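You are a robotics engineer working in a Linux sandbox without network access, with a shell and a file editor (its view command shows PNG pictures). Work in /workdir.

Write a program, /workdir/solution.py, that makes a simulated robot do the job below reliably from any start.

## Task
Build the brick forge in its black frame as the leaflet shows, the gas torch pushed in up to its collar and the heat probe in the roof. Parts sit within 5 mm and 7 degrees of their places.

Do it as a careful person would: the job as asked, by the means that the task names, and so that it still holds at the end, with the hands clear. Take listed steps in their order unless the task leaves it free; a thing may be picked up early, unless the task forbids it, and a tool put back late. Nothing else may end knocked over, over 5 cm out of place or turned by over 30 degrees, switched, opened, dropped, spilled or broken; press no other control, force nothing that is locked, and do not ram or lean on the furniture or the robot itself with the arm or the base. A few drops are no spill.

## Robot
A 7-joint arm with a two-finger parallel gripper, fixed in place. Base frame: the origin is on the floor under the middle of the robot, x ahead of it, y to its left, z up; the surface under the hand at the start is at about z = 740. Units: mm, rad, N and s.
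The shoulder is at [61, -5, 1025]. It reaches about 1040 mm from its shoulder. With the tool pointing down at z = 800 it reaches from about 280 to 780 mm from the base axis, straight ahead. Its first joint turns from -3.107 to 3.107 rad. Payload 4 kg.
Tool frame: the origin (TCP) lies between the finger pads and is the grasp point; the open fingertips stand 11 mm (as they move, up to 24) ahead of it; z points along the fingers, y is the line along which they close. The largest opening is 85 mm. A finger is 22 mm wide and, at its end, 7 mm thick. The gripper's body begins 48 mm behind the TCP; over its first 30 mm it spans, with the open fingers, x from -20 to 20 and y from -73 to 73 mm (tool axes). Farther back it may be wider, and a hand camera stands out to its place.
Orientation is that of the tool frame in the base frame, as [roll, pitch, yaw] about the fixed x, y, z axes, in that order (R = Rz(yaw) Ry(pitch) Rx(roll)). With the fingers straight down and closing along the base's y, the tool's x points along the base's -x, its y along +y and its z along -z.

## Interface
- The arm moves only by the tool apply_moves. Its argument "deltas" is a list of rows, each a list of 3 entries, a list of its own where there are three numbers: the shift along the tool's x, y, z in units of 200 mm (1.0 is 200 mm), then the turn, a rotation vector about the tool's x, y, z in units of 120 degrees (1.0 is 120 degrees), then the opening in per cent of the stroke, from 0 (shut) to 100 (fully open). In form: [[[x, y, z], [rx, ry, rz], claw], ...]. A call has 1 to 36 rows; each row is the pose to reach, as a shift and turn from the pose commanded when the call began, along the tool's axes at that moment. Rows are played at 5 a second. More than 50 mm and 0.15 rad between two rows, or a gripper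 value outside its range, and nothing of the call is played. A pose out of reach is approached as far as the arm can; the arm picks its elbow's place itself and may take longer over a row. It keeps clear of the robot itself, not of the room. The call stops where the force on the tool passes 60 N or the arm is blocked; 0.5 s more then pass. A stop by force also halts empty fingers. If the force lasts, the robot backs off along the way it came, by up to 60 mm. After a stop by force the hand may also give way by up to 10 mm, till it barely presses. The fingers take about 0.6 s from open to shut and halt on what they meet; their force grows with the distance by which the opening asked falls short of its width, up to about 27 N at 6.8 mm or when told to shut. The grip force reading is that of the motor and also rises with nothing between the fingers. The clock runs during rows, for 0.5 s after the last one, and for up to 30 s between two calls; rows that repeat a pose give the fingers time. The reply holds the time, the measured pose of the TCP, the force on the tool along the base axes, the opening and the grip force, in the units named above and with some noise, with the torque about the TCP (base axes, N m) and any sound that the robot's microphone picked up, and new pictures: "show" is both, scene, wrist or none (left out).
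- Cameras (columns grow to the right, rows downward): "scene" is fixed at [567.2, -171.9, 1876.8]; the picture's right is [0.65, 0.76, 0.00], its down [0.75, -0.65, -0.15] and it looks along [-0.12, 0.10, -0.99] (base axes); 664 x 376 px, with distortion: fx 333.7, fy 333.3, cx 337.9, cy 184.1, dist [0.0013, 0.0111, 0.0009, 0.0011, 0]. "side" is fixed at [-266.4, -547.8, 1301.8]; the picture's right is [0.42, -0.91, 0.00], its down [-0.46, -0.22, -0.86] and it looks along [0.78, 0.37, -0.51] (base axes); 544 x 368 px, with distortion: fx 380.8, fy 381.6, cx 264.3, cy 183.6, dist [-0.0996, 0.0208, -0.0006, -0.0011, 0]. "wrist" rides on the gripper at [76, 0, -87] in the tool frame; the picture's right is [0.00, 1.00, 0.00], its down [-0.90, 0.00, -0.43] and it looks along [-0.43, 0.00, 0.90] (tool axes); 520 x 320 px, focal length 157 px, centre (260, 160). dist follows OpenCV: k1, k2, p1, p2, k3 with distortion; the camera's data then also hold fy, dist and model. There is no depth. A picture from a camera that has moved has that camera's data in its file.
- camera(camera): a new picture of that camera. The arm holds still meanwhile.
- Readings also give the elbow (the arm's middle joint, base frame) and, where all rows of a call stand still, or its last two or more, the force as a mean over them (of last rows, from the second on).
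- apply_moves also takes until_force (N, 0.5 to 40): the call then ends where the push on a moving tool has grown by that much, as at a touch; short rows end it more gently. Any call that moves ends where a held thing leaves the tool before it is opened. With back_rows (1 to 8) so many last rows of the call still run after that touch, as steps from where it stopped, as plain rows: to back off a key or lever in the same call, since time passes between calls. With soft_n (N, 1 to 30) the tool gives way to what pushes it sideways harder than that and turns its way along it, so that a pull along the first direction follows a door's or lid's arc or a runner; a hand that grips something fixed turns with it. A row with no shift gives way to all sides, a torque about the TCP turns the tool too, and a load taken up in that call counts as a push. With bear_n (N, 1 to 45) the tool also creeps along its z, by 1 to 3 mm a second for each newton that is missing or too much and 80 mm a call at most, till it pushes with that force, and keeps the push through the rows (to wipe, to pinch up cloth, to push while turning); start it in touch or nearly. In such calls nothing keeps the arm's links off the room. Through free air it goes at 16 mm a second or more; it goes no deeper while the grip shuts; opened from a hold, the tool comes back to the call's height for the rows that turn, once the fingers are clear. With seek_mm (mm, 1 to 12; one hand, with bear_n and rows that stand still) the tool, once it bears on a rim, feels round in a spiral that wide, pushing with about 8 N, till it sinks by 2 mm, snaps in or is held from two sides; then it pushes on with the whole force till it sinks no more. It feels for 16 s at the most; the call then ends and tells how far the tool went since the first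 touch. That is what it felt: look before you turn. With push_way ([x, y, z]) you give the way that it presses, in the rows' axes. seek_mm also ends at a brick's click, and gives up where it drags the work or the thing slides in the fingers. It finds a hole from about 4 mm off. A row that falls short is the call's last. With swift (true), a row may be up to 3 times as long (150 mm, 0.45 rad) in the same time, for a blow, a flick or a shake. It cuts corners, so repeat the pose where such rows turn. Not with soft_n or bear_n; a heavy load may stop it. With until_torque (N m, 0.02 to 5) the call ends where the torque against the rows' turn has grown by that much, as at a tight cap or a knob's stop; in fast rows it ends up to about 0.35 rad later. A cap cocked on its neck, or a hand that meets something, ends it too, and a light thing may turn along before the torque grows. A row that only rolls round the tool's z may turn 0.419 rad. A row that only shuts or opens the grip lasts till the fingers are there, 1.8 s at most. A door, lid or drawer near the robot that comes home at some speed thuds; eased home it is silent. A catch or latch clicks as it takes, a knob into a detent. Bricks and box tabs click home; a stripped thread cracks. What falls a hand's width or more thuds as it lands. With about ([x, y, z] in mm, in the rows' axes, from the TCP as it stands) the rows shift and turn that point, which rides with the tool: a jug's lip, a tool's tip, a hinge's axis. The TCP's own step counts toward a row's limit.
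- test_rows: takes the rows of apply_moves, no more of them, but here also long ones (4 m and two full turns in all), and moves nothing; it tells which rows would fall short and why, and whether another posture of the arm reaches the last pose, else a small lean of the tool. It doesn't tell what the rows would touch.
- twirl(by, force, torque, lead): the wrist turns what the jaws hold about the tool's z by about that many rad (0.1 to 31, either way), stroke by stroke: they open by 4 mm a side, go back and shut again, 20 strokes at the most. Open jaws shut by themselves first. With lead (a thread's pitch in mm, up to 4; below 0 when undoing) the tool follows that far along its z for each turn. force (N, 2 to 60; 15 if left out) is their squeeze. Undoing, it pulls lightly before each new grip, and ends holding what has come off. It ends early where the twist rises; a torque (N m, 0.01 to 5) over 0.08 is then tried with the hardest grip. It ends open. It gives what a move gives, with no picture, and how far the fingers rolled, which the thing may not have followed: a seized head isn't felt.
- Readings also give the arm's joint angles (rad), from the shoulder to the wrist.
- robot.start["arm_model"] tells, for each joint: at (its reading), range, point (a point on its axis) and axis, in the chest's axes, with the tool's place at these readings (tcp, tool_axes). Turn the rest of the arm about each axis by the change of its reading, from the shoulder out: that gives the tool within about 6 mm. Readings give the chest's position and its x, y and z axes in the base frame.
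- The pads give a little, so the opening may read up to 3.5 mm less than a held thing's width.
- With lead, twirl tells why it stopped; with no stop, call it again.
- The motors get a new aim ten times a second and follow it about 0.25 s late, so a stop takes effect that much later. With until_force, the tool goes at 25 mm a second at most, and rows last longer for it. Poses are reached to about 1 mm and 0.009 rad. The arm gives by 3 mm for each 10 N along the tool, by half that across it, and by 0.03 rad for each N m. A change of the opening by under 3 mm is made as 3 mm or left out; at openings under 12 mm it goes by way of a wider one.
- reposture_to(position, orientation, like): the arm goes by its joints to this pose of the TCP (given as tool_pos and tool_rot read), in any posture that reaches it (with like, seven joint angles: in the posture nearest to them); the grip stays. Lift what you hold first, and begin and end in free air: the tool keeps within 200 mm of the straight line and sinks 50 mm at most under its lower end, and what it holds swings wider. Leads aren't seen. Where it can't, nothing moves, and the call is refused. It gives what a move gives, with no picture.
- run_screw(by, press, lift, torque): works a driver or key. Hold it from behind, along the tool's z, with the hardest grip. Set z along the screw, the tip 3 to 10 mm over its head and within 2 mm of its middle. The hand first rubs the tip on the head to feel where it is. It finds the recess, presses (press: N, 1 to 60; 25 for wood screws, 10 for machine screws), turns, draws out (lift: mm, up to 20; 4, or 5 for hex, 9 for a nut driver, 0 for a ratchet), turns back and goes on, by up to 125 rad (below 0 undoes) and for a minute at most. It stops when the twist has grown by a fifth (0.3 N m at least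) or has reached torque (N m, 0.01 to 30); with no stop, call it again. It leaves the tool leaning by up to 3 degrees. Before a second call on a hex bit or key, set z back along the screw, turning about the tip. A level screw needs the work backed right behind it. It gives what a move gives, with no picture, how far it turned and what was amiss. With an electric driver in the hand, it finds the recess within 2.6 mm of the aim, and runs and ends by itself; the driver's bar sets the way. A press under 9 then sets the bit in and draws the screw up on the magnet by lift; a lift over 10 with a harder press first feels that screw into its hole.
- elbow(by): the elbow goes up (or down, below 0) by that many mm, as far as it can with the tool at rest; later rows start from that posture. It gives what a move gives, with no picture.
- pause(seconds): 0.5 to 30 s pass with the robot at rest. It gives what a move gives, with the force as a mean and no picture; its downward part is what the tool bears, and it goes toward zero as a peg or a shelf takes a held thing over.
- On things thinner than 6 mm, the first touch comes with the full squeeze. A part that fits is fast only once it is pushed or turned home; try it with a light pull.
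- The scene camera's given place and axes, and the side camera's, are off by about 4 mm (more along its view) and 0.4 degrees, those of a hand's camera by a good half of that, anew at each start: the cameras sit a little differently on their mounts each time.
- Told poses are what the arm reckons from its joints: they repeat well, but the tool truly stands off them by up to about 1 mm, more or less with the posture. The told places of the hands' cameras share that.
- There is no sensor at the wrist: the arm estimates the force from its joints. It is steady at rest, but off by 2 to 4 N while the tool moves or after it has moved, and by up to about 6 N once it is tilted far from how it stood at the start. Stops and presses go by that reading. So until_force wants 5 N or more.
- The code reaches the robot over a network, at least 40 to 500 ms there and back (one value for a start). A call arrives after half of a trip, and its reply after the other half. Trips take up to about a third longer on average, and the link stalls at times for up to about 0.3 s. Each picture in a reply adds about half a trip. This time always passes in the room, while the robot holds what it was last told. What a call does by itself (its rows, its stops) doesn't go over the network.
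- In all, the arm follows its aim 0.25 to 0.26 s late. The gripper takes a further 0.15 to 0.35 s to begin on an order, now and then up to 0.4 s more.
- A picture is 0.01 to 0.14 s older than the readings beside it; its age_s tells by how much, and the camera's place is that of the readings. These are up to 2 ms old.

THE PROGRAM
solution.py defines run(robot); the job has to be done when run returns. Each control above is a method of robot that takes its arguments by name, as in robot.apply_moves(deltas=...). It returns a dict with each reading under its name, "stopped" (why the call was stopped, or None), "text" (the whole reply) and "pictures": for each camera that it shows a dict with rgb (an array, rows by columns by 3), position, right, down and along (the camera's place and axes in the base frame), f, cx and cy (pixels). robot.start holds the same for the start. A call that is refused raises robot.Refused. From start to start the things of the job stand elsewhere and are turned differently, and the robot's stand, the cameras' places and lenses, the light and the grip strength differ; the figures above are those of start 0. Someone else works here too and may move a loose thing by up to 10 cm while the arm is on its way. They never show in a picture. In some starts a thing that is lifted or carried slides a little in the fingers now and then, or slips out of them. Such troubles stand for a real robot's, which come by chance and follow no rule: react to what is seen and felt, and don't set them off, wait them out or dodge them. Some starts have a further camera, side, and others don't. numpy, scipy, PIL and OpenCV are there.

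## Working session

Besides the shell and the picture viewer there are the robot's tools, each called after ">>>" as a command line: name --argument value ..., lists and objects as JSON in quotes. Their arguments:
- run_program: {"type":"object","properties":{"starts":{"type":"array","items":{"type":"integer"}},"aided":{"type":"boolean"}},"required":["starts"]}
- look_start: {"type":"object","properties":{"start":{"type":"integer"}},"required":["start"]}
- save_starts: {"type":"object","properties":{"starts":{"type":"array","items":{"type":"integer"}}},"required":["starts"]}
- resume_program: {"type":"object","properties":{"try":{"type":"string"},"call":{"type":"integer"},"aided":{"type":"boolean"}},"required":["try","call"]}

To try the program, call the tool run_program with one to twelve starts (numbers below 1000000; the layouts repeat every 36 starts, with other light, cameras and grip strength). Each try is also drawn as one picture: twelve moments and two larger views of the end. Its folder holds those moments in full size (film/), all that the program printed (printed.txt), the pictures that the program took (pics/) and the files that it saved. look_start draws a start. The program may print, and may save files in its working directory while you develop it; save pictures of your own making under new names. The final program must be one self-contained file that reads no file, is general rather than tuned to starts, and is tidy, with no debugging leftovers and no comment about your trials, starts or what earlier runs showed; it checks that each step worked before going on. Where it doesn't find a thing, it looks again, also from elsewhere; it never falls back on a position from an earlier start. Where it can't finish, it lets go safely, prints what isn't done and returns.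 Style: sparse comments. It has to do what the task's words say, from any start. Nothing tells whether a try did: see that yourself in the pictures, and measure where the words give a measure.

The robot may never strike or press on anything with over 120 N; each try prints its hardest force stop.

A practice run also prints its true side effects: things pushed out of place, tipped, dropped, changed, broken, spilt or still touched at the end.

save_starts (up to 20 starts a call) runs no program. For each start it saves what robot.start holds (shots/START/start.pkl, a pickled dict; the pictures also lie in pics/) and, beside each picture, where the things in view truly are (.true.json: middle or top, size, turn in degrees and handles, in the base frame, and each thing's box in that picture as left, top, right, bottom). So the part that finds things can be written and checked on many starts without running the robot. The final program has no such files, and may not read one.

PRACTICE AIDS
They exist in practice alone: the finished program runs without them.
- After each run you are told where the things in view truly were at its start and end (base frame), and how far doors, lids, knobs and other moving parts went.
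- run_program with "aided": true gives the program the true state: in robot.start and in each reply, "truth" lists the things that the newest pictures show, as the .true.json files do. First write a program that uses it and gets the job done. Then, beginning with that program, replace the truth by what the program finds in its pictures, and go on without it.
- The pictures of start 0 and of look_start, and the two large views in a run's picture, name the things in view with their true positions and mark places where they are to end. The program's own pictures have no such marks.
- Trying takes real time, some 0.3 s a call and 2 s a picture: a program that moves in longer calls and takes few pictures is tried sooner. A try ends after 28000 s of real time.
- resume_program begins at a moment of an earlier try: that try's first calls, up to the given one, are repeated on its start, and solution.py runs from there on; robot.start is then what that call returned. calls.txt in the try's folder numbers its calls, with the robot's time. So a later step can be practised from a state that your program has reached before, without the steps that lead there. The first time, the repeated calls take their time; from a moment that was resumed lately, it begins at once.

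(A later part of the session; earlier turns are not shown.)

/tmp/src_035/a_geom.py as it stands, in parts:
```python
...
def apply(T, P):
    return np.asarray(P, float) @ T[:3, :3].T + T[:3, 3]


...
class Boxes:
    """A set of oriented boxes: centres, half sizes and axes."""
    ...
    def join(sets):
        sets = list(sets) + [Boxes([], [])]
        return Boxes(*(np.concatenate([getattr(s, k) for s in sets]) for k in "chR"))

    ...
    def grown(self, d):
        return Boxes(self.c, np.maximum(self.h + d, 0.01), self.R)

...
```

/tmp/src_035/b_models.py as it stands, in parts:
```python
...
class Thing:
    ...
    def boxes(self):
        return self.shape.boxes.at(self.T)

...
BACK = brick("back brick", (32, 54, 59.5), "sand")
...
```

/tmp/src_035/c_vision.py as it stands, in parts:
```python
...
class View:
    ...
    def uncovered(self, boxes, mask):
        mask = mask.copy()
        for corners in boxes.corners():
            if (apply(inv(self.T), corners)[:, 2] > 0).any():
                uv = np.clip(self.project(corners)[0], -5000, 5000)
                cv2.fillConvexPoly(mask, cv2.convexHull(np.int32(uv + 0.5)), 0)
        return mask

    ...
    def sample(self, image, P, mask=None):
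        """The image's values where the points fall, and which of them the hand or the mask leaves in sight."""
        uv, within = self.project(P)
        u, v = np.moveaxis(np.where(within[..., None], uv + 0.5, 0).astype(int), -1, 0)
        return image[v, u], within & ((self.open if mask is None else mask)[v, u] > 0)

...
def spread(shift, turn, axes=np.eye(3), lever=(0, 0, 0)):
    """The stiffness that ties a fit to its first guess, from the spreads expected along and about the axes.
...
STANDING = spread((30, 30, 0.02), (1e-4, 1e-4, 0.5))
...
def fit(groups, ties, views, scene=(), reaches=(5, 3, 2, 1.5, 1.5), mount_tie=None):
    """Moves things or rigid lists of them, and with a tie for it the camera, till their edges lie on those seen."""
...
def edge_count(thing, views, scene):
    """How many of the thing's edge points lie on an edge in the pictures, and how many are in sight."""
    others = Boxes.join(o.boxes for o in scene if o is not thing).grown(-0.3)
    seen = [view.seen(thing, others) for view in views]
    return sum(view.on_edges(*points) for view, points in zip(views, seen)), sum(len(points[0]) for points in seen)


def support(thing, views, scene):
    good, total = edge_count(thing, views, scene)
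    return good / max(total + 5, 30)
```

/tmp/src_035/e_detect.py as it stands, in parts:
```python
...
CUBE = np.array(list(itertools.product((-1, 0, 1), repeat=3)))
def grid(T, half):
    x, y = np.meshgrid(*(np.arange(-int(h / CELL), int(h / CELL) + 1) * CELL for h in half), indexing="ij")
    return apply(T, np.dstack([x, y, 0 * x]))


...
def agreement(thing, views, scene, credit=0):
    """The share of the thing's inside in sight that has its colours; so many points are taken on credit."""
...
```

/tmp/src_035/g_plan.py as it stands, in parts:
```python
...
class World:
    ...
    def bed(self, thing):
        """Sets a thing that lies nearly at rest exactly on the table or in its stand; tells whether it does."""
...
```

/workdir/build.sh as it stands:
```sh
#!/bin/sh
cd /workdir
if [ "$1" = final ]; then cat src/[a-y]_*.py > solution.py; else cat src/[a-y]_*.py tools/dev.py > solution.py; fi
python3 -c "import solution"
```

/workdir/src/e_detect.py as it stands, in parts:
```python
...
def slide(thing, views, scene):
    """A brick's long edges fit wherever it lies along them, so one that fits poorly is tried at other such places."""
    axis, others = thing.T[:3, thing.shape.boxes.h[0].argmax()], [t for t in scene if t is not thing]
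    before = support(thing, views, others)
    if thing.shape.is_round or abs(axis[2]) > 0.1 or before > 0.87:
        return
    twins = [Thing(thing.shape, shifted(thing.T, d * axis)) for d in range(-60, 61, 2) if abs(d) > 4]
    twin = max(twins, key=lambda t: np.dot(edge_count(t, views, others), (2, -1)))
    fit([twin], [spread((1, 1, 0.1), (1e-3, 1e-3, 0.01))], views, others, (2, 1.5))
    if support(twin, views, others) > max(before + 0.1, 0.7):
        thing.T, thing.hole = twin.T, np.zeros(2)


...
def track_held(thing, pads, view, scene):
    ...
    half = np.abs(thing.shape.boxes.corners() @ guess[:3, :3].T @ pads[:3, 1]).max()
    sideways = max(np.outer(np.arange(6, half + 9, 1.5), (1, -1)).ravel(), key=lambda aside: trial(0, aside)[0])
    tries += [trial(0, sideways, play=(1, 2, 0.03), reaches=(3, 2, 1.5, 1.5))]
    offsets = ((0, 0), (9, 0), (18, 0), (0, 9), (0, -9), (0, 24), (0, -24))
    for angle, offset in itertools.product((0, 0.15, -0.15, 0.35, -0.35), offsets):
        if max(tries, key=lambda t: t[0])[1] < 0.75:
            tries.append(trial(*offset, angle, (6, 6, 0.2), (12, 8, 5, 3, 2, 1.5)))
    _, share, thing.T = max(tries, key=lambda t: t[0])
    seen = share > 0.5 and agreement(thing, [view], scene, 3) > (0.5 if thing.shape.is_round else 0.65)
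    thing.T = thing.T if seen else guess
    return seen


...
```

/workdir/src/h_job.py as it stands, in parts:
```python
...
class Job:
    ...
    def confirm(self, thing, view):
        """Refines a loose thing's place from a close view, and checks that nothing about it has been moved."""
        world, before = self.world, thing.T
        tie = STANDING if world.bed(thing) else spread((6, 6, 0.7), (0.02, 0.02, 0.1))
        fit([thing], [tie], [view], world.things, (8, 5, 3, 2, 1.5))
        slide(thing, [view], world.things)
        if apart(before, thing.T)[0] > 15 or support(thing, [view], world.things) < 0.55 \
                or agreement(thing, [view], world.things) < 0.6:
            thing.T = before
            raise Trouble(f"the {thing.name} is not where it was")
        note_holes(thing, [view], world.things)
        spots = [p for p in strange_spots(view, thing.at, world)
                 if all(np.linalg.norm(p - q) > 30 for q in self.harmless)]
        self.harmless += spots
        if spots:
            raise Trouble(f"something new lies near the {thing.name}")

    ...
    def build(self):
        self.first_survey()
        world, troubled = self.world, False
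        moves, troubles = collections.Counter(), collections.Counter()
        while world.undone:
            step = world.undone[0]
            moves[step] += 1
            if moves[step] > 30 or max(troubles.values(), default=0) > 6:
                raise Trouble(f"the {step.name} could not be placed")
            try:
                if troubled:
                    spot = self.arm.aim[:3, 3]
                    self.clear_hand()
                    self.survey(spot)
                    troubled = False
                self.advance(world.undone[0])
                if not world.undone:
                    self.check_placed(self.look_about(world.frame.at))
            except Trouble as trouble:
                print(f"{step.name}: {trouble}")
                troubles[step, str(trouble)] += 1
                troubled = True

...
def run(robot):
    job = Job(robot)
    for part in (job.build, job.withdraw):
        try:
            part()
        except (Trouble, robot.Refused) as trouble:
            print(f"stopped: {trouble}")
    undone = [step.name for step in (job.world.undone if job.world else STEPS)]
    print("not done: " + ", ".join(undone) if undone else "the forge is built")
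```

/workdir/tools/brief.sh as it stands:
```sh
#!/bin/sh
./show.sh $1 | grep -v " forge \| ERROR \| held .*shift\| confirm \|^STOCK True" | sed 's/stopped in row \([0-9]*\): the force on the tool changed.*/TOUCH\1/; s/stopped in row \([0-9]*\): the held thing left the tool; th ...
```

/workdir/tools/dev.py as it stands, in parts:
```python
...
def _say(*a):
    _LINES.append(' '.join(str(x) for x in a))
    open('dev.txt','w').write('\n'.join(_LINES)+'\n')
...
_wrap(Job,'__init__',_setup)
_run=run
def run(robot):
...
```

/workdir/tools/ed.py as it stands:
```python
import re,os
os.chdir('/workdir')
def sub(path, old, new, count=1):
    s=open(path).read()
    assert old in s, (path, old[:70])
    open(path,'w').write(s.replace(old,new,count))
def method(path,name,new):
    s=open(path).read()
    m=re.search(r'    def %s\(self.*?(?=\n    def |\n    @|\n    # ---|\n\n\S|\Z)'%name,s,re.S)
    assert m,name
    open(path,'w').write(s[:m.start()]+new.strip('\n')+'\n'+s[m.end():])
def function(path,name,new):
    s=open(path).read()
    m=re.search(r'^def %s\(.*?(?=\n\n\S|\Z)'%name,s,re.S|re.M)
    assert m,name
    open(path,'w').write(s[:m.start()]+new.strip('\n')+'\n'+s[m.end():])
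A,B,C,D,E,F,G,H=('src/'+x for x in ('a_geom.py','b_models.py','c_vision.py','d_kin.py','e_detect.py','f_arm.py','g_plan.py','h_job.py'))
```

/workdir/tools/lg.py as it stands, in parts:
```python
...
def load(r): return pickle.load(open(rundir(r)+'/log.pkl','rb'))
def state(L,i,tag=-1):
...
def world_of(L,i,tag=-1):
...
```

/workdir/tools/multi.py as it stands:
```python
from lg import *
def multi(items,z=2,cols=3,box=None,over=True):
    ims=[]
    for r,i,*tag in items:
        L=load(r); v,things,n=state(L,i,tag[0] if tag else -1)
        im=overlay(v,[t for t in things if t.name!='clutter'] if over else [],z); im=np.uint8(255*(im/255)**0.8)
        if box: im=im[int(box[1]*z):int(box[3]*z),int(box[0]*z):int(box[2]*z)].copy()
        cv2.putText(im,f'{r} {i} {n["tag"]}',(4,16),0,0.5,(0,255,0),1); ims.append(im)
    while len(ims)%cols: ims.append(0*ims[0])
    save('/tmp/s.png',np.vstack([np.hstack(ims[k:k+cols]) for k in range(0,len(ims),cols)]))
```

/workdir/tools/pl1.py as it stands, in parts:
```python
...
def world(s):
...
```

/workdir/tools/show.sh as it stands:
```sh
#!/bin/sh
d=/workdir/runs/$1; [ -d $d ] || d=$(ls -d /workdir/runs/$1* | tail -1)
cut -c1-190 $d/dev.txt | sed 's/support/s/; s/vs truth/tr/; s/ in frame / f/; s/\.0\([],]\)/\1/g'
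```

```bash
cd /workdir/tools; ./brief.sh 035_start96 | grep -v "^PLACED" | cut -c1-135 | sed 's/np.float64//'; echo; ./brief.sh 035_start87 | grep -v "^PLACED" | cut -c1-135 | sed 's/np.float64//' | sed -n 4,26p; echo;  ./brief.sh 035_start107 | cut -c1-135 | tail -14
```

```text
  ANYWHERE heat probe ('[748,123,750]', '[-0.13,0,0.99]', (0.92), 'tr [-0.1,-0.2,0.4] tilt 82')
  ANYWHERE gas torch ('[597,66,778]', '[0.05,0,1]', (0.88), 'tr [0.3,-0,-0.1] tilt 3')
FRAME [574,110,740] 0.0 moved [-1.3,-0.2,-0] mount [1.3,0.1,3.7,3.6,-6.3,-2.7]
MOVE gas torch -> aside c1.1 w21 o47 G [-8,-0,15] z [0.01,-0.05,-1] @91
   t104 play 1 jaws 0/20.7 [6] off [0,-0,2] [-4,-1,1] F [2,2,-3] TOUCH1
MOVE hearth slab -> hearth slab c0.9 w55.0 o81 G [0,0,17] z [-0,-0,-1] @142
   t126 play 8 jaws 0/0.0  off [0.6,0.6,-33.3] [-4,5,1] F [2,0,1] LEFT6 
TROUBLE the hearth slab has slipped out of the fingers
MOVE hearth slab -> hearth slab c0.9 w55.0 o81 G [0,0,17] z [-0,-0,-1] @193
MOVE wall -> plain wall c0.4 w32.0 o58 G [0,0,33] z [-0,-0,-1] @231
MOVE wall -> drilled wall c0.4 w32.0 o58 G [0,0,33] z [0,-0,-1] @272
   t286 play 8 jaws 0/0.0  off [-0.2,-0.3,-5.9] [-2,-2,-3] F [2,-0,-0] LEFT8 
TROUBLE the wall has slipped out of the fingers
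MOVE wall -> drilled wall c0.4 w32.0 o58 G [0,0,33] z [-0,-0,-1] @329
MOVE back -> back c0.4 w32.0 o58 G [0,0,25] z [0,0,-1] @382
   t403 play 9 jaws 0/0.0  off [-28.3,-35.5,-5.3] [-2,3,386] F [1,2,1] LEFT7 ['heard: thud']
TROUBLE the back has slipped out of the fingers
MOVE back -> aside c0.4 w32.0 o40 G [0,22,0] z [-0,0,-1] @449
   t499 play 1 jaws 0/32.1 [6] off [0.6,0.4,0.3] [-3,-1,-2] F [2,1,-0] TOUCH1
MOVE back -> aside c6.1 w32.0 o58 G [0,28,-8] z [0.67,-0.2,-0.71] @494
   t526 play 1 jaws 0/38.1  off [-0.1,-2,4.4] [-0,-10,-3] F [-0,1,8]  
MOVE back -> back c0.4 w32.0 o58 G [0,0,-25] z [0,0,-1] @533
TROUBLE the back is not where it was
MOVE back -> back c0.4 w32.0 o58 G [0,0,-25] z [0,0,-1] @574
TROUBLE the back is not where it was
MOVE back -> back c0.4 w32.0 o58 G [0,0,-25] z [0,0,-1] @617
MOVE roof -> back roof c0.6 w48.0 o74 G [0,0,17] z [0,0,-1] @658
MOVE roof -> front roof c0.5 w48.0 o74 G [0,-2,9] z [-0.03,-0.24,-0.97] @689
MOVE drilled roof -> drilled roof c0.9 w52.0 o78 G [0,0,33] z [-0,0,-1] @725
MOVE gas torch -> gas torch c0.2 w21 o33 G [27,0,11] z [-0.05,0.2,-0.98] @767
   t849 play 2 jaws 0/20.7 [9] off [-0.4,0.3,0.1] [-2,2,4] F [1,2,-7]  
MOVE heat probe -> aside c0.0 w28 o46 G [-37,-0,15] z [0.01,-0.01,-1] @817
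MOVE heat probe -> heat probe c1.0 w28 o54 G [-48,-0,12] z [0.61,-0.07,-0.79] @856
   t933 play 10 jaws 0/0.0  off [-2.8,70,-16.4] [130,249,-430] F [2,2,-1] LEFT3 ['heard: thud']
TROUBLE the heat probe has slipped out of the fingers
  ANYWHERE heat probe ('[475,308,750]', '[-0.13,-0,0.99]', (0.97), 'tr [-0.5,-0.3,0.4] tilt 82')
MOVE heat probe -> heat probe c1.0 w28 o54 G [-48,-0,12] z [0.61,-0.07,-0.79] @923
   t1013 play 10 jaws 0/0.0  off [-0.3,4,1.8] [7,16,-27] F [2,1,1] stopped in row 10: the held thing left the tool; the command ['heard
TROUBLE the heat probe has slipped out of the fingers
  ANYWHERE heat probe ('[508,240,750]', '[-0.13,0,0.99]', (0.94), 'tr [-0.7,-0.8,0.4] tilt 82')
MOVE heat probe -> heat probe c1.0 w28 o54 G [-48,-0,12] z [0.59,-0.16,-0.79] @991
MOVE door -> left door c1.0 w40.0 o66 G [7,0,43] z [-0.02,-0.12,-0.99] @1034
MOVE door -> right door c1.0 w40.0 o66 G [-7,0,43] z [0.09,0.08,-0.99] @1073
   t1176 play 10 jaws 0/2.1  off [17.8,-37.6,-2.1] [5,3,-62] F [2,1,-2] stopped in row 10: the held thing left the tool; the command ['
TROUBLE the door has slipped out of the fingers
  ANYWHERE door ('[596,-117,783]', '[-0.49,0,0.87]', (0.91), 'tr [-1.1,0.6,-0.2] tilt 150')
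MOVE door -> right door c2.7 w40.0 o66 G [-9,0,53] z [-0.02,-0.27,-0.96] @1143
END @1210

MOVE gas torch -> aside c0.9 w21 o29 G [10,0,19] z [0.02,0.01,-1] @95
   t105 play 1 jaws 0/20.8 [6] off [-0.1,0.4,1.3] [2,-0,-2] F [1,0,-0] TOUCH1
MOVE hearth slab -> hearth slab c0.9 w55.0 o81 G [0,0,17] z [0,-0,-1] @152
   t134 play 11 jaws 0/0.0  off [19,213.2,11.9] [10,-9,-635] F [0,-2,1] LEFT3 ['heard: thud']
TROUBLE the hearth slab has slipped out of the fingers
MOVE hearth slab -> hearth slab c0.9 w55.0 o81 G [0,0,17] z [-0,-0,-1] @211
MOVE wall -> plain wall c1.2 w32.0 o58 G [-8,0,39] z [0.61,0,-0.8] @247
   t262 play 6 jaws 0/31.9 [9] off [0.6,-9.6,23.9] [-14,-2,-10] F [5,2,-3] TOUCH5
   t271 play 6 jaws 0/31.9 [9] off [0.5,-9.8,23.6] [-3,-7,-7] F [2,1,-3] TOUCH5
   t280 play 6 jaws 0/31.9 [9] off [0.5,-1.3,3.5] [-5,-2,1] F [6,-2,-0] TOUCH6
MOVE wall -> drilled wall c0.6 w32.0 o58 G [-3,0,33] z [0.33,0.14,-0.93] @307
MOVE back -> back c0.4 w32.0 o58 G [0,0,25] z [0,0,-1] @367
   t358 play 8 jaws 0/0.0  off [0.6,-0.2,-31.9] [1,-3,-4] F [2,-0,1] LEFT6 
TROUBLE the back has slipped out of the fingers
MOVE back -> aside c1.2 w54.0 o80 G [-14,0,-6] z [-0.2,0.57,-0.8] @437
   t456 play 10 jaws 0/54.0  off [0.2,0.8,0.7] [-0,-1,-1] F [6,3,-0]  
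MOVE back -> back c0.4 w32.0 o58 G [0,0,-25] z [0,-0,-1] @473
   t490 play 10 jaws 0/12.8  off [-51.3,57.1,-7.3] [-2,-1,-826] F [1,-0,3] LEFT4 ['heard: thud']
TROUBLE the back has slipped out of the fingers
MOVE back -> back c0.4 w32.0 o58 G [0,0,25] z [0,0,-1] @534
   t562 play 8 jaws 0/0.0  off [-0.2,0.1,-27.8] [2,4,1] F [2,-1,1] LEFT6 
TROUBLE the back has slipped out of the fingers
MOVE back -> back c0.4 w32.0 o58 G [0,0,25] z [-0,0,-1] @594

MOVE back -> back c0.4 w32.0 o44 G [0,0,25] z [-0,0,-1] @230
MOVE roof -> back roof c0.6 w48.0 o74 G [0,0,17] z [-0,-0,-1] @262
MOVE roof -> front roof c0.4 w48.0 o74 G [0,0,9] z [-0,0,-1] @298
MOVE drilled roof -> drilled roof c0.9 w52.0 o78 G [0,0,33] z [0,0,-1] @346
MOVE gas torch -> gas torch c0.6 w21 o39 G [32,0,15] z [-0.28,0.06,-0.96] @405
MOVE heat probe -> heat probe c1.1 w28 o54 G [-47,-0,16] z [0.46,0.23,-0.85] @459
MOVE door -> left door c1.1 w40.0 o48 G [-8,0,43] z [0.24,0.02,-0.97] @500
TROUBLE something new lies near the door
MOVE door -> left door c1.1 w40.0 o48 G [-8,0,43] z [0.24,0.03,-0.97] @545
TROUBLE something new lies near the door
MOVE door -> left door c1.1 w40.0 o48 G [-8,0,43] z [0.24,0.03,-0.97] @588
MOVE door -> right door c0.9 w40.0 o66 G [-7,0,35] z [0.23,0.05,-0.97] @627
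PLACED 0.03 0.23 0.59 0.17 0.78 0.91 0.95 0.89 0.92 0.74 0.81
END @682
```

```bash
cd /workdir; for b in 030 031 034 035; do echo -n "$b: "; for d in runs/${b}_*; do echo -n "$(grep -c slipped $d/printed.txt) "; done; echo; done; cd tools; ./show.sh 035_start96 | grep -n -A12 "G \[0,28,-8\]" | cut -c1-170 | head -30; python3 - <<'EOF'
from multi import *
L=load('035_start96')
idx=[i for i,p in enumerate(L) if [n['tag'] for n in p['notes']][:1]==['pre-confirm'] and 'confirm' not in [n['tag'] for n in p['notes']]]
print(idx)
L2=load('035_start107')
idx2=[i for i,p in enumerate(L2) if [n['tag'] for n in p['notes']][:1]==['pre-confirm'] and 'confirm' not in [n['tag'] for n in p['notes']]]
print(idx2)
multi([('035_start96',i,0) for i in idx]+[('035_start107',i,0) for i in idx2],1.5,2)
EOF
```

```text
030: 0 0 0 0 0 1 3 2 0 1 
031: 3 0 2 2 0 0 0 0 0 0 0 2 
034: 3 0 0 1 0 5 0 0 2 3 
035: 0 1 0 0 2 4 0 1 0 6 
69:MOVE back brick -> aside cost 6.1 width 32.0 open 58 G [0,28,-8] z [0.67,-0.2,-0.71] real 494
70-  #65 confirm back brick [422.4,-390.5,767] moved [2.4,-0.5,0] s 0.93 colour 0.94 tr [1.4,0.5,0] tilt 90
71-   t526 play 1 jaws 0/38.1  off [-0.1,-2,4.4] [-0,-10,-3] F [-0,1,8]  
72-  #66 held back brick shift [-0.6,0.2,-3.8] turn [-2,7,2] s 0.90 tr [1.3,-0,0.4] tilt 90 f[-143.4,-494.2,124.4]
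73-  #67 held back brick shift [-0.5,-0.3,0.1] turn [-1,0,-0] s 0.88 tr [-0.6,0.2,0.7] tilt 0 f[-154.2,-535.9,130.7]
74-MOVE back brick -> back brick cost 0.4 width 32.0 open 58 G [0,0,-25] z [0,0,-1] real 533
75-TROUBLE the back brick is not where it was
76-STOCK True 8 ['leafl', 'probe', 'torch', 'clutt', 'clutt', 'clutt'] holes crown [[0.02,0.81],[3,2.89]]
77-MOVE back brick -> back brick cost 0.4 width 32.0 open 58 G [0,0,-25] z [0,0,-1] real 574
78-TROUBLE the back brick is not where it was
79-STOCK True 8 ['leafl', 'probe', 'torch', 'clutt', 'clutt', 'clutt'] holes crown [[0.02,0.81],[3.08,2.89]]
80-MOVE back brick -> back brick cost 0.4 width 32.0 open 58 G [0,0,-25] z [0,0,-1] real 617
81-  #86 confirm back brick [420.6,-425.7,769.7] moved [0.6,0.3,-0] s 0.87 colour 0.60 tr [-0.4,0.3,-0.3] tilt 0
[68, 77]
[64, 73]
```

View /tmp/s.png

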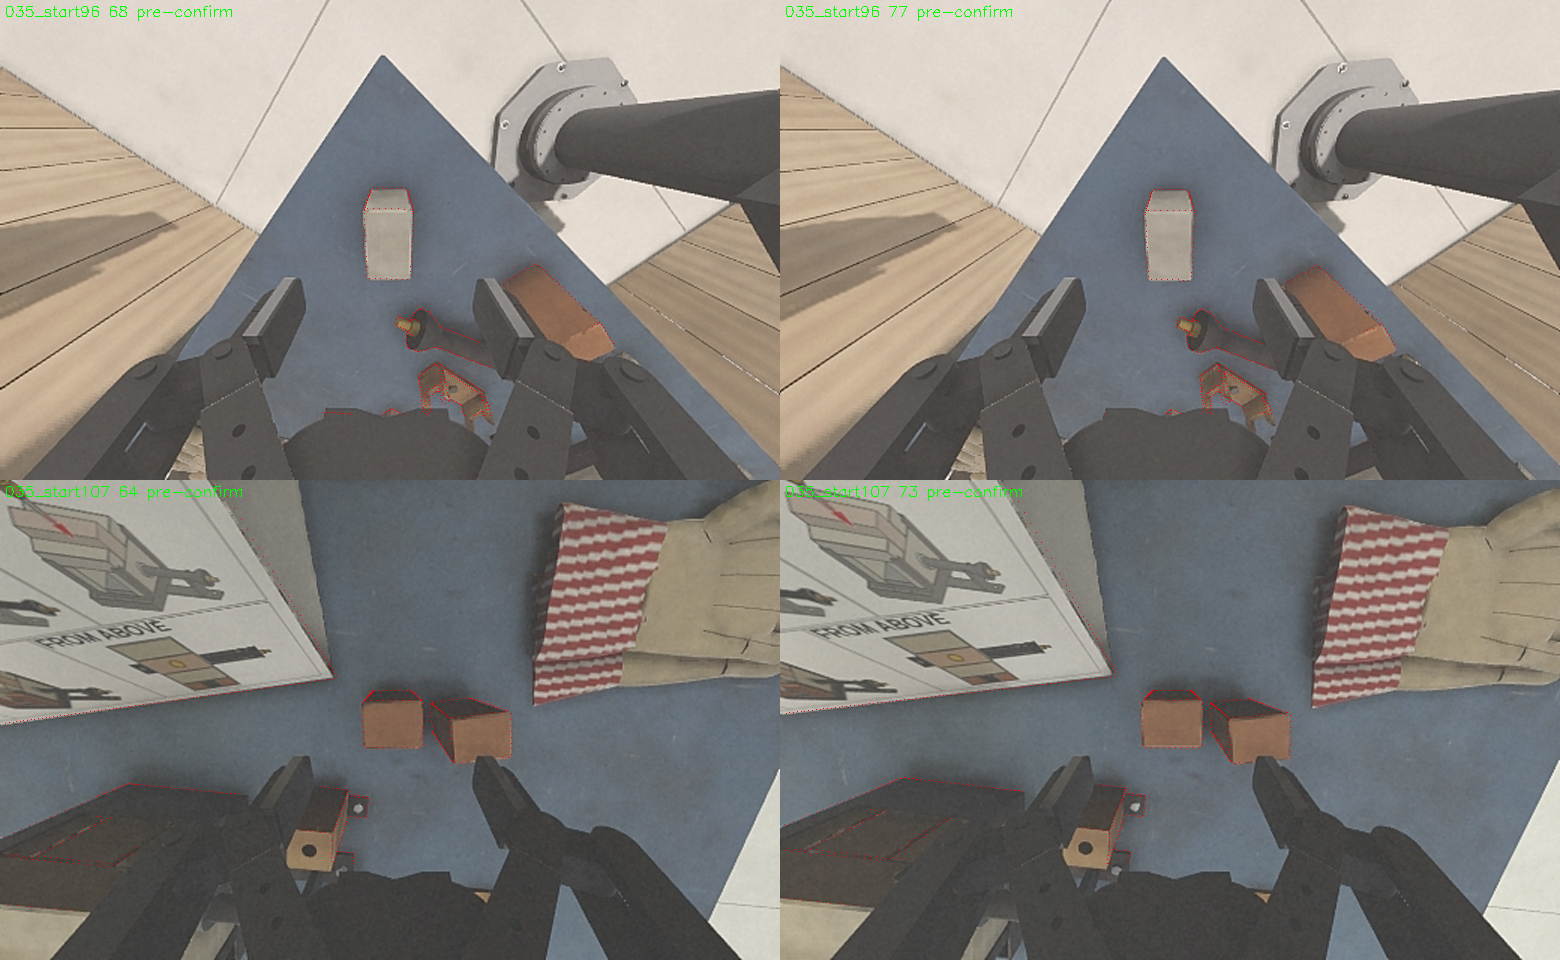

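```bash
cd /workdir/tools; python3 - <<'EOF'
from lg import *
L=load('035_start96')
for i in (1,8,20,40,50,65,68,77,86,95):
    v,things,n=state(L,i,0)
    P=grid(n['board'][0],n['board'][1]-20)[::3,::3].reshape(-1,3)
    m=v.uncovered(Boxes.join(t.boxes for t in things).grown(15),v.open)
    t,ok=v.sample(v.tone,P,m)
    b=[t_ for t_ in things if t_.shape is BACK][0]
    tb,okb=v.sample(v.tone,apply(b.T,CUBE*(b.shape.boxes.h[0]-6)))
    print(i,(np.median(t[ok],0)-v.camera.table).round(3),ok.sum(),'back',(np.median(tb[okb],0)-v.camera.table).round(3) if okb.any() else None, round(agreement(b,[v],things),2))
print(v.camera.table)
EOF
cat > cf1.py <<'EOF'
from lg import *
for d in sorted(glob.glob('/workdir/runs/03[0145]_*')):
    if '031_start39' in d or '031_start59' in d: continue
    L=load(d)
    for i,p in enumerate(L):
        tags=[n['tag'] for n in p['notes']]
        if 'pre-confirm' not in tags: continue
        w,v,held,n=world_of(L,i,'pre-confirm')
        t=min(w.loose,key=lambda t:np.linalg.norm(np.cross(t.at-v.tool[:3,3],v.tool[:3,2]))) if w.loose else None
        if t is None: continue
        tie = STANDING if w.bed(t) else spread((6, 6, 0.7), (0.02, 0.02, 0.1))
        fit([t],[tie],[v],w.things,(8,5,3,2,1.5))
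        c=[x for x in p['truth'] if t.name in x['name']]
        e=min([np.linalg.norm(t.at-x['centre']) for x in c],default=99)
        s,a=support(t,[v],w.things),agreement(t,[v],w.things)
        if e>4 or s<0.7 or a<0.75: print(d[-11:],i,t.name[:8],'err',round(e),round(s,2),round(a,2),'ok' if 'confirm' in tags else 'REJ')
EOF
python3 - < cf1.py
```

```text
1 [ 0.001 -0.015 -0.   ] 2947 back [0.469 0.363 0.033] 0.86
8 [ 0.064 -0.025  0.001] 174 back None 0.0
20 [ 0.001 -0.008 -0.   ] 3065 back [0.48  0.372 0.033] 0.83
40 [ 0.082 -0.022 -0.001] 1522 back [0.11  0.369 0.032] 0.9
50 [ 0.05  -0.024 -0.003] 305 back [0.41  0.352 0.03 ] 0.96
65 [ 0.003 -0.011 -0.004] 427 back [-0.058  0.311  0.032] 0.89
68 [ 0.144 -0.033 -0.004] 535 back [0.533 0.312 0.027] 0.59
77 [ 0.151 -0.036 -0.005] 529 back [0.531 0.306 0.027] 0.59
86 [ 0.132 -0.034 -0.004] 537 back [0.517 0.31  0.028] 0.6
95 [ 0.073 -0.005  0.001] 523 back [0.29  0.342 0.031] 0.93
[ 4.437269   -0.13847423 -0.00623703]
030_start31 71 heat pro err 1 0.93 0.66 ok
030_start34 66 gas torc err 4 0.71 0.93 ok
/030_start4 76 heat pro err 1 0.93 0.65 ok
030_start42 26 back bri err 1 0.84 0.72 ok
030_start42 38 roof bri err 1 0.9 0.73 ok
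030_start42 54 gas torc err 1 0.89 0.63 ok
/030_start5 76 door bri err 7 0.37 0.7 REJ
031_start49 50 drilled  err 0 0.96 0.68 ok
034_start39 90 heat pro err 1 0.92 0.67 ok
034_start59 59 heat pro err 2 0.88 0.73 ok
034_start65 117 heat pro err 1 0.84 0.65 ok
034_start66 56 heat pro err 1 0.87 0.67 ok
034_start71 34 wall bri err 20 0.6 0.8 ok
35_start107 58 heat pro err 1 0.95 0.64 ok
035_start87 110 heat pro err 1 0.95 0.75 ok
035_start88 50 gas torc err 17 0.54 0.87 REJ
035_start96 68 back bri err 0 0.93 0.6 REJ
035_start96 77 back bri err 0 0.91 0.59 REJ
035_start96 86 back bri err 1 0.87 0.6 ok
035_start96 131 heat pro err 1 0.95 0.69 ok
035_start96 142 heat pro err 1 0.92 0.72 ok
```

```bash
cd /workdir/tools; cat > hd1.py <<'EOF'
from lg import *
rows=[]
for d in sorted(glob.glob('/workdir/runs/03[0145]_*')):
    if '031_start39' in d or '031_start59' in d: continue
    L=load(d)
    for i,p in enumerate(L):
        if 'held' not in [n['tag'] for n in p['notes']]: continue
        v,things,n=state(L,i,'held'); t=things[n['held']]
        c=[x for x in p['truth'] if t.name in x['name']]
        e=min([np.linalg.norm(t.at-x['centre']) for x in c],default=99)
        g,tot=edge_count(t,[v],things); s=g/(tot+3); a=agreement(t,[v],things,3)
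        rows.append((s,a,e))
        if e>5 or s<0.6 or a<(0.6 if t.shape.is_round else 0.72): print(d[-11:],i,t.name[:8],'err',round(e),round(s,2),round(a,2),tot)
print(len(rows))
EOF
python3 - < hd1.py
```

```text
/030_start5 73 door bri err 5 0.32 0.95 77
/030_start5 74 door bri err 5 0.35 0.96 81
/030_start5 75 door bri err 5 0.27 0.91 81
031_start41 71 door bri err 6 0.52 0.95 76
031_start41 72 door bri err 6 0.34 0.95 76
034_start39 29 back bri err 1 0.5 0.9 13
034_start65 38 back bri err 3 0.9 0.7 36
034_start65 51 back bri err 1 0.14 0.86 4
034_start69 80 gas torc err 1 0.56 0.89 6
034_start71 114 door bri err 2 0.8 0.68 12
034_start71 120 door bri err 2 0.73 0.69 12
035_start71 92 door bri err 3 0.82 0.69 14
035_start84 81 door bri err 2 0.82 0.71 14
035_start96 88 back bri err 1 0.88 0.64 65
1980
```

```bash
cd /workdir/tools; python3 - <<'EOF'
from ed import *
sub(E,"seen = share > 0.5 and agreement(thing, [view], scene, 3) > (0.5 if thing.shape.is_round else 0.65)",
      "seen = share > 0.5 and share / 2 + agreement(thing, [view], scene, 3) > (0.75 if thing.shape.is_round else 0.9)")
sub(E,"if thing.shape.is_round or abs(axis[2]) > 0.1 or before > 0.87:","if thing.shape.is_round or abs(axis[2]) > 0.1 or not 0 < before < 0.87:")
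sub(H,"or agreement(thing, [view], world.things) < 0.6:","or agreement(thing, [view], world.things) < 0.48:")
sub(H,'''            except Trouble as trouble:
                print(f"{step.name}: {trouble}")''','''            except (Trouble, self.arm.robot.Refused) as trouble:
                print(f"{step.name}: {trouble}")''')
sub(H,'''        except (Trouble, robot.Refused) as trouble:
            print(f"stopped: {trouble}")''','''        except Exception as trouble:  # whatever it is, the hand must still let go and withdraw
            print(f"stopped: {trouble}")''')
sub('tools/dev.py','''_run=run''','''def _traced(name):
    f=getattr(Job,name)
    def g(self):
        try: return f(self)
        except Trouble: raise
        except Exception: _say(traceback.format_exc()); raise
    setattr(Job,name,g)
_traced('build'); _traced('withdraw')
_run=run''')
EOF
./show.sh 035_start94 | cut -c1-170 | head -20; python3 - <<'EOF'
from multi import *
L=load('035_start94'); print(len(L))
multi([('035_start94',i,-1) for i in (1,2,3,len(L)-1)],1.5,2)
EOF
```

```text
  ANYWHERE heat probe ('[548,-167,750]', '[-0.13,0,0.99]', np.float64(0.93), 'tr [1,0.4,0.4] tilt 82')
  ANYWHERE gas torch ('[492,104,759]', '[-0.03,0,1]', np.float64(0.86), 'tr [0.6,0.5,-0.3] tilt 2')
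STOCK True 11 ['leafl', 'probe', 'torch', 'clutt', 'clutt', 'clutt'] holes [0.21,0.09] [0.04,1.19] crown [[0.04,1.33],[3.92,3.45]]
FRAME [524.2,259.8,740] 0.06 moved [-1,-1,-0] mount [1,-0.5,1,6,-0.5,3]
STOCK True 11 ['leafl', 'probe', 'torch', 'clutt', 'clutt', 'clutt'] holes [0.17,0.63] [0.04,2.88] crown [[0.07,2.39],[4.72,4.3]]
MOVE hearth slab -> hearth slab cost 2.3 width 55.0 open 81 G [-4,0,21] z [0.22,0.08,-0.97] real 91
  #8 confirm hearth slab [450.9,677,751] moved [0.2,0.6,-0] s 0.86 colour 0.96 tr [-0.1,-1,-0] tilt 0
  #9 held hearth slab shift [0.1,0.3,-0.8] turn [1,1,3] s 0.88 tr [0.6,0.1,-0.9] tilt 0 f[-72.1,417.4,10.1]
  #10 held hearth slab shift [-0.1,-0.1,0.5] turn [-0,-4,-3] s 0.93 tr [-0.2,-0.4,-0.6] tilt 0 f[-78,404.9,111.4]
  #11 held hearth slab shift [-0.7,-0.4,-5.6] turn [0,10,-1] s 0.87 tr [-1,-0.2,-0.5] tilt 1 f[-5.2,0,67.5]
  #11 forge [-0.11,0.09,-0.03] -0.8
  #12 held hearth slab shift [-0.1,-0.4,-0.3] turn [0,6,-2] s 0.90 tr [-0.7,-0.6,-0.9] tilt 0 f[0.2,-0.5,24.2]
  #12 ERROR hearth slab mean [0.2,-0.5,-0.8] max [0.3,0.5,1.5] tr [-0.7,-0.6,-0.9] tilt 0
  #13 ERROR hearth slab mean [-0.5,-0.2,-0.3] max [0.6,0.4,0.4] tr [-1.5,-0.4,-0.4] tilt 0
  #13 ERROR hearth slab mean [-0.5,-0.2,-0.3] max [0.6,0.4,0.4] tr [-1.5,-0.4,-0.4] tilt 0
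Traceback (most recent call last):
  File "solution.py", line 2076, in run
    try: _run(robot)
         ~~~~^^^^^^^
  File "solution.py", line 1989, in run
17
```

View /tmp/s.png

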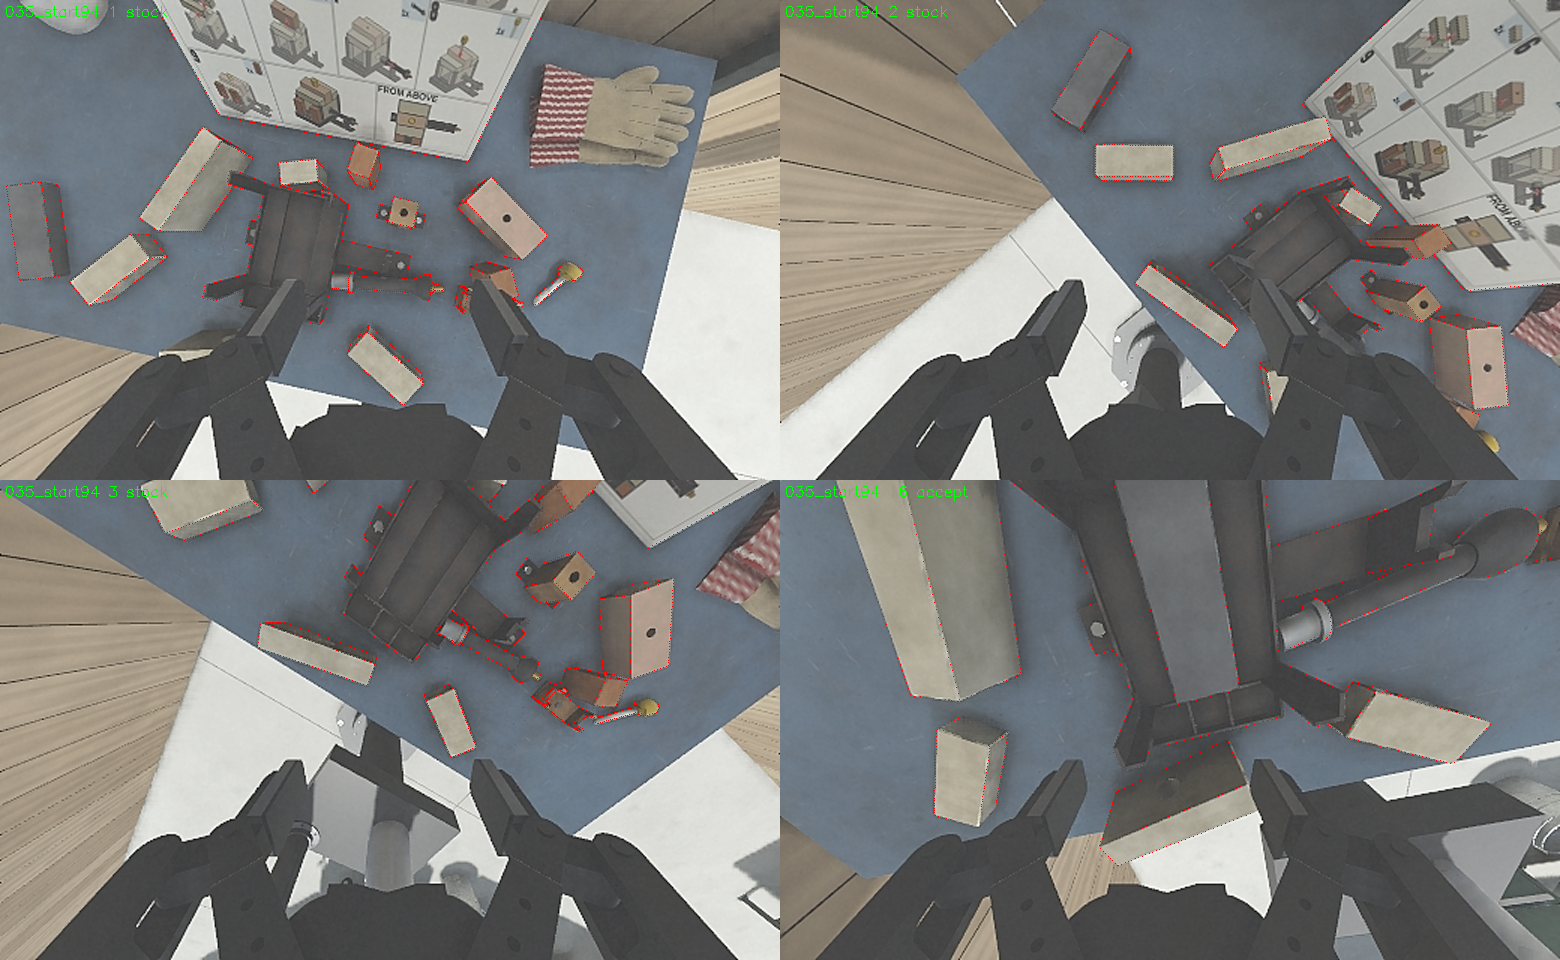

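```bash
cd /workdir; ./build.sh; awk 'length>120' src/*.py; cp -r src /tmp/src_036
```

```text
(no output)
```

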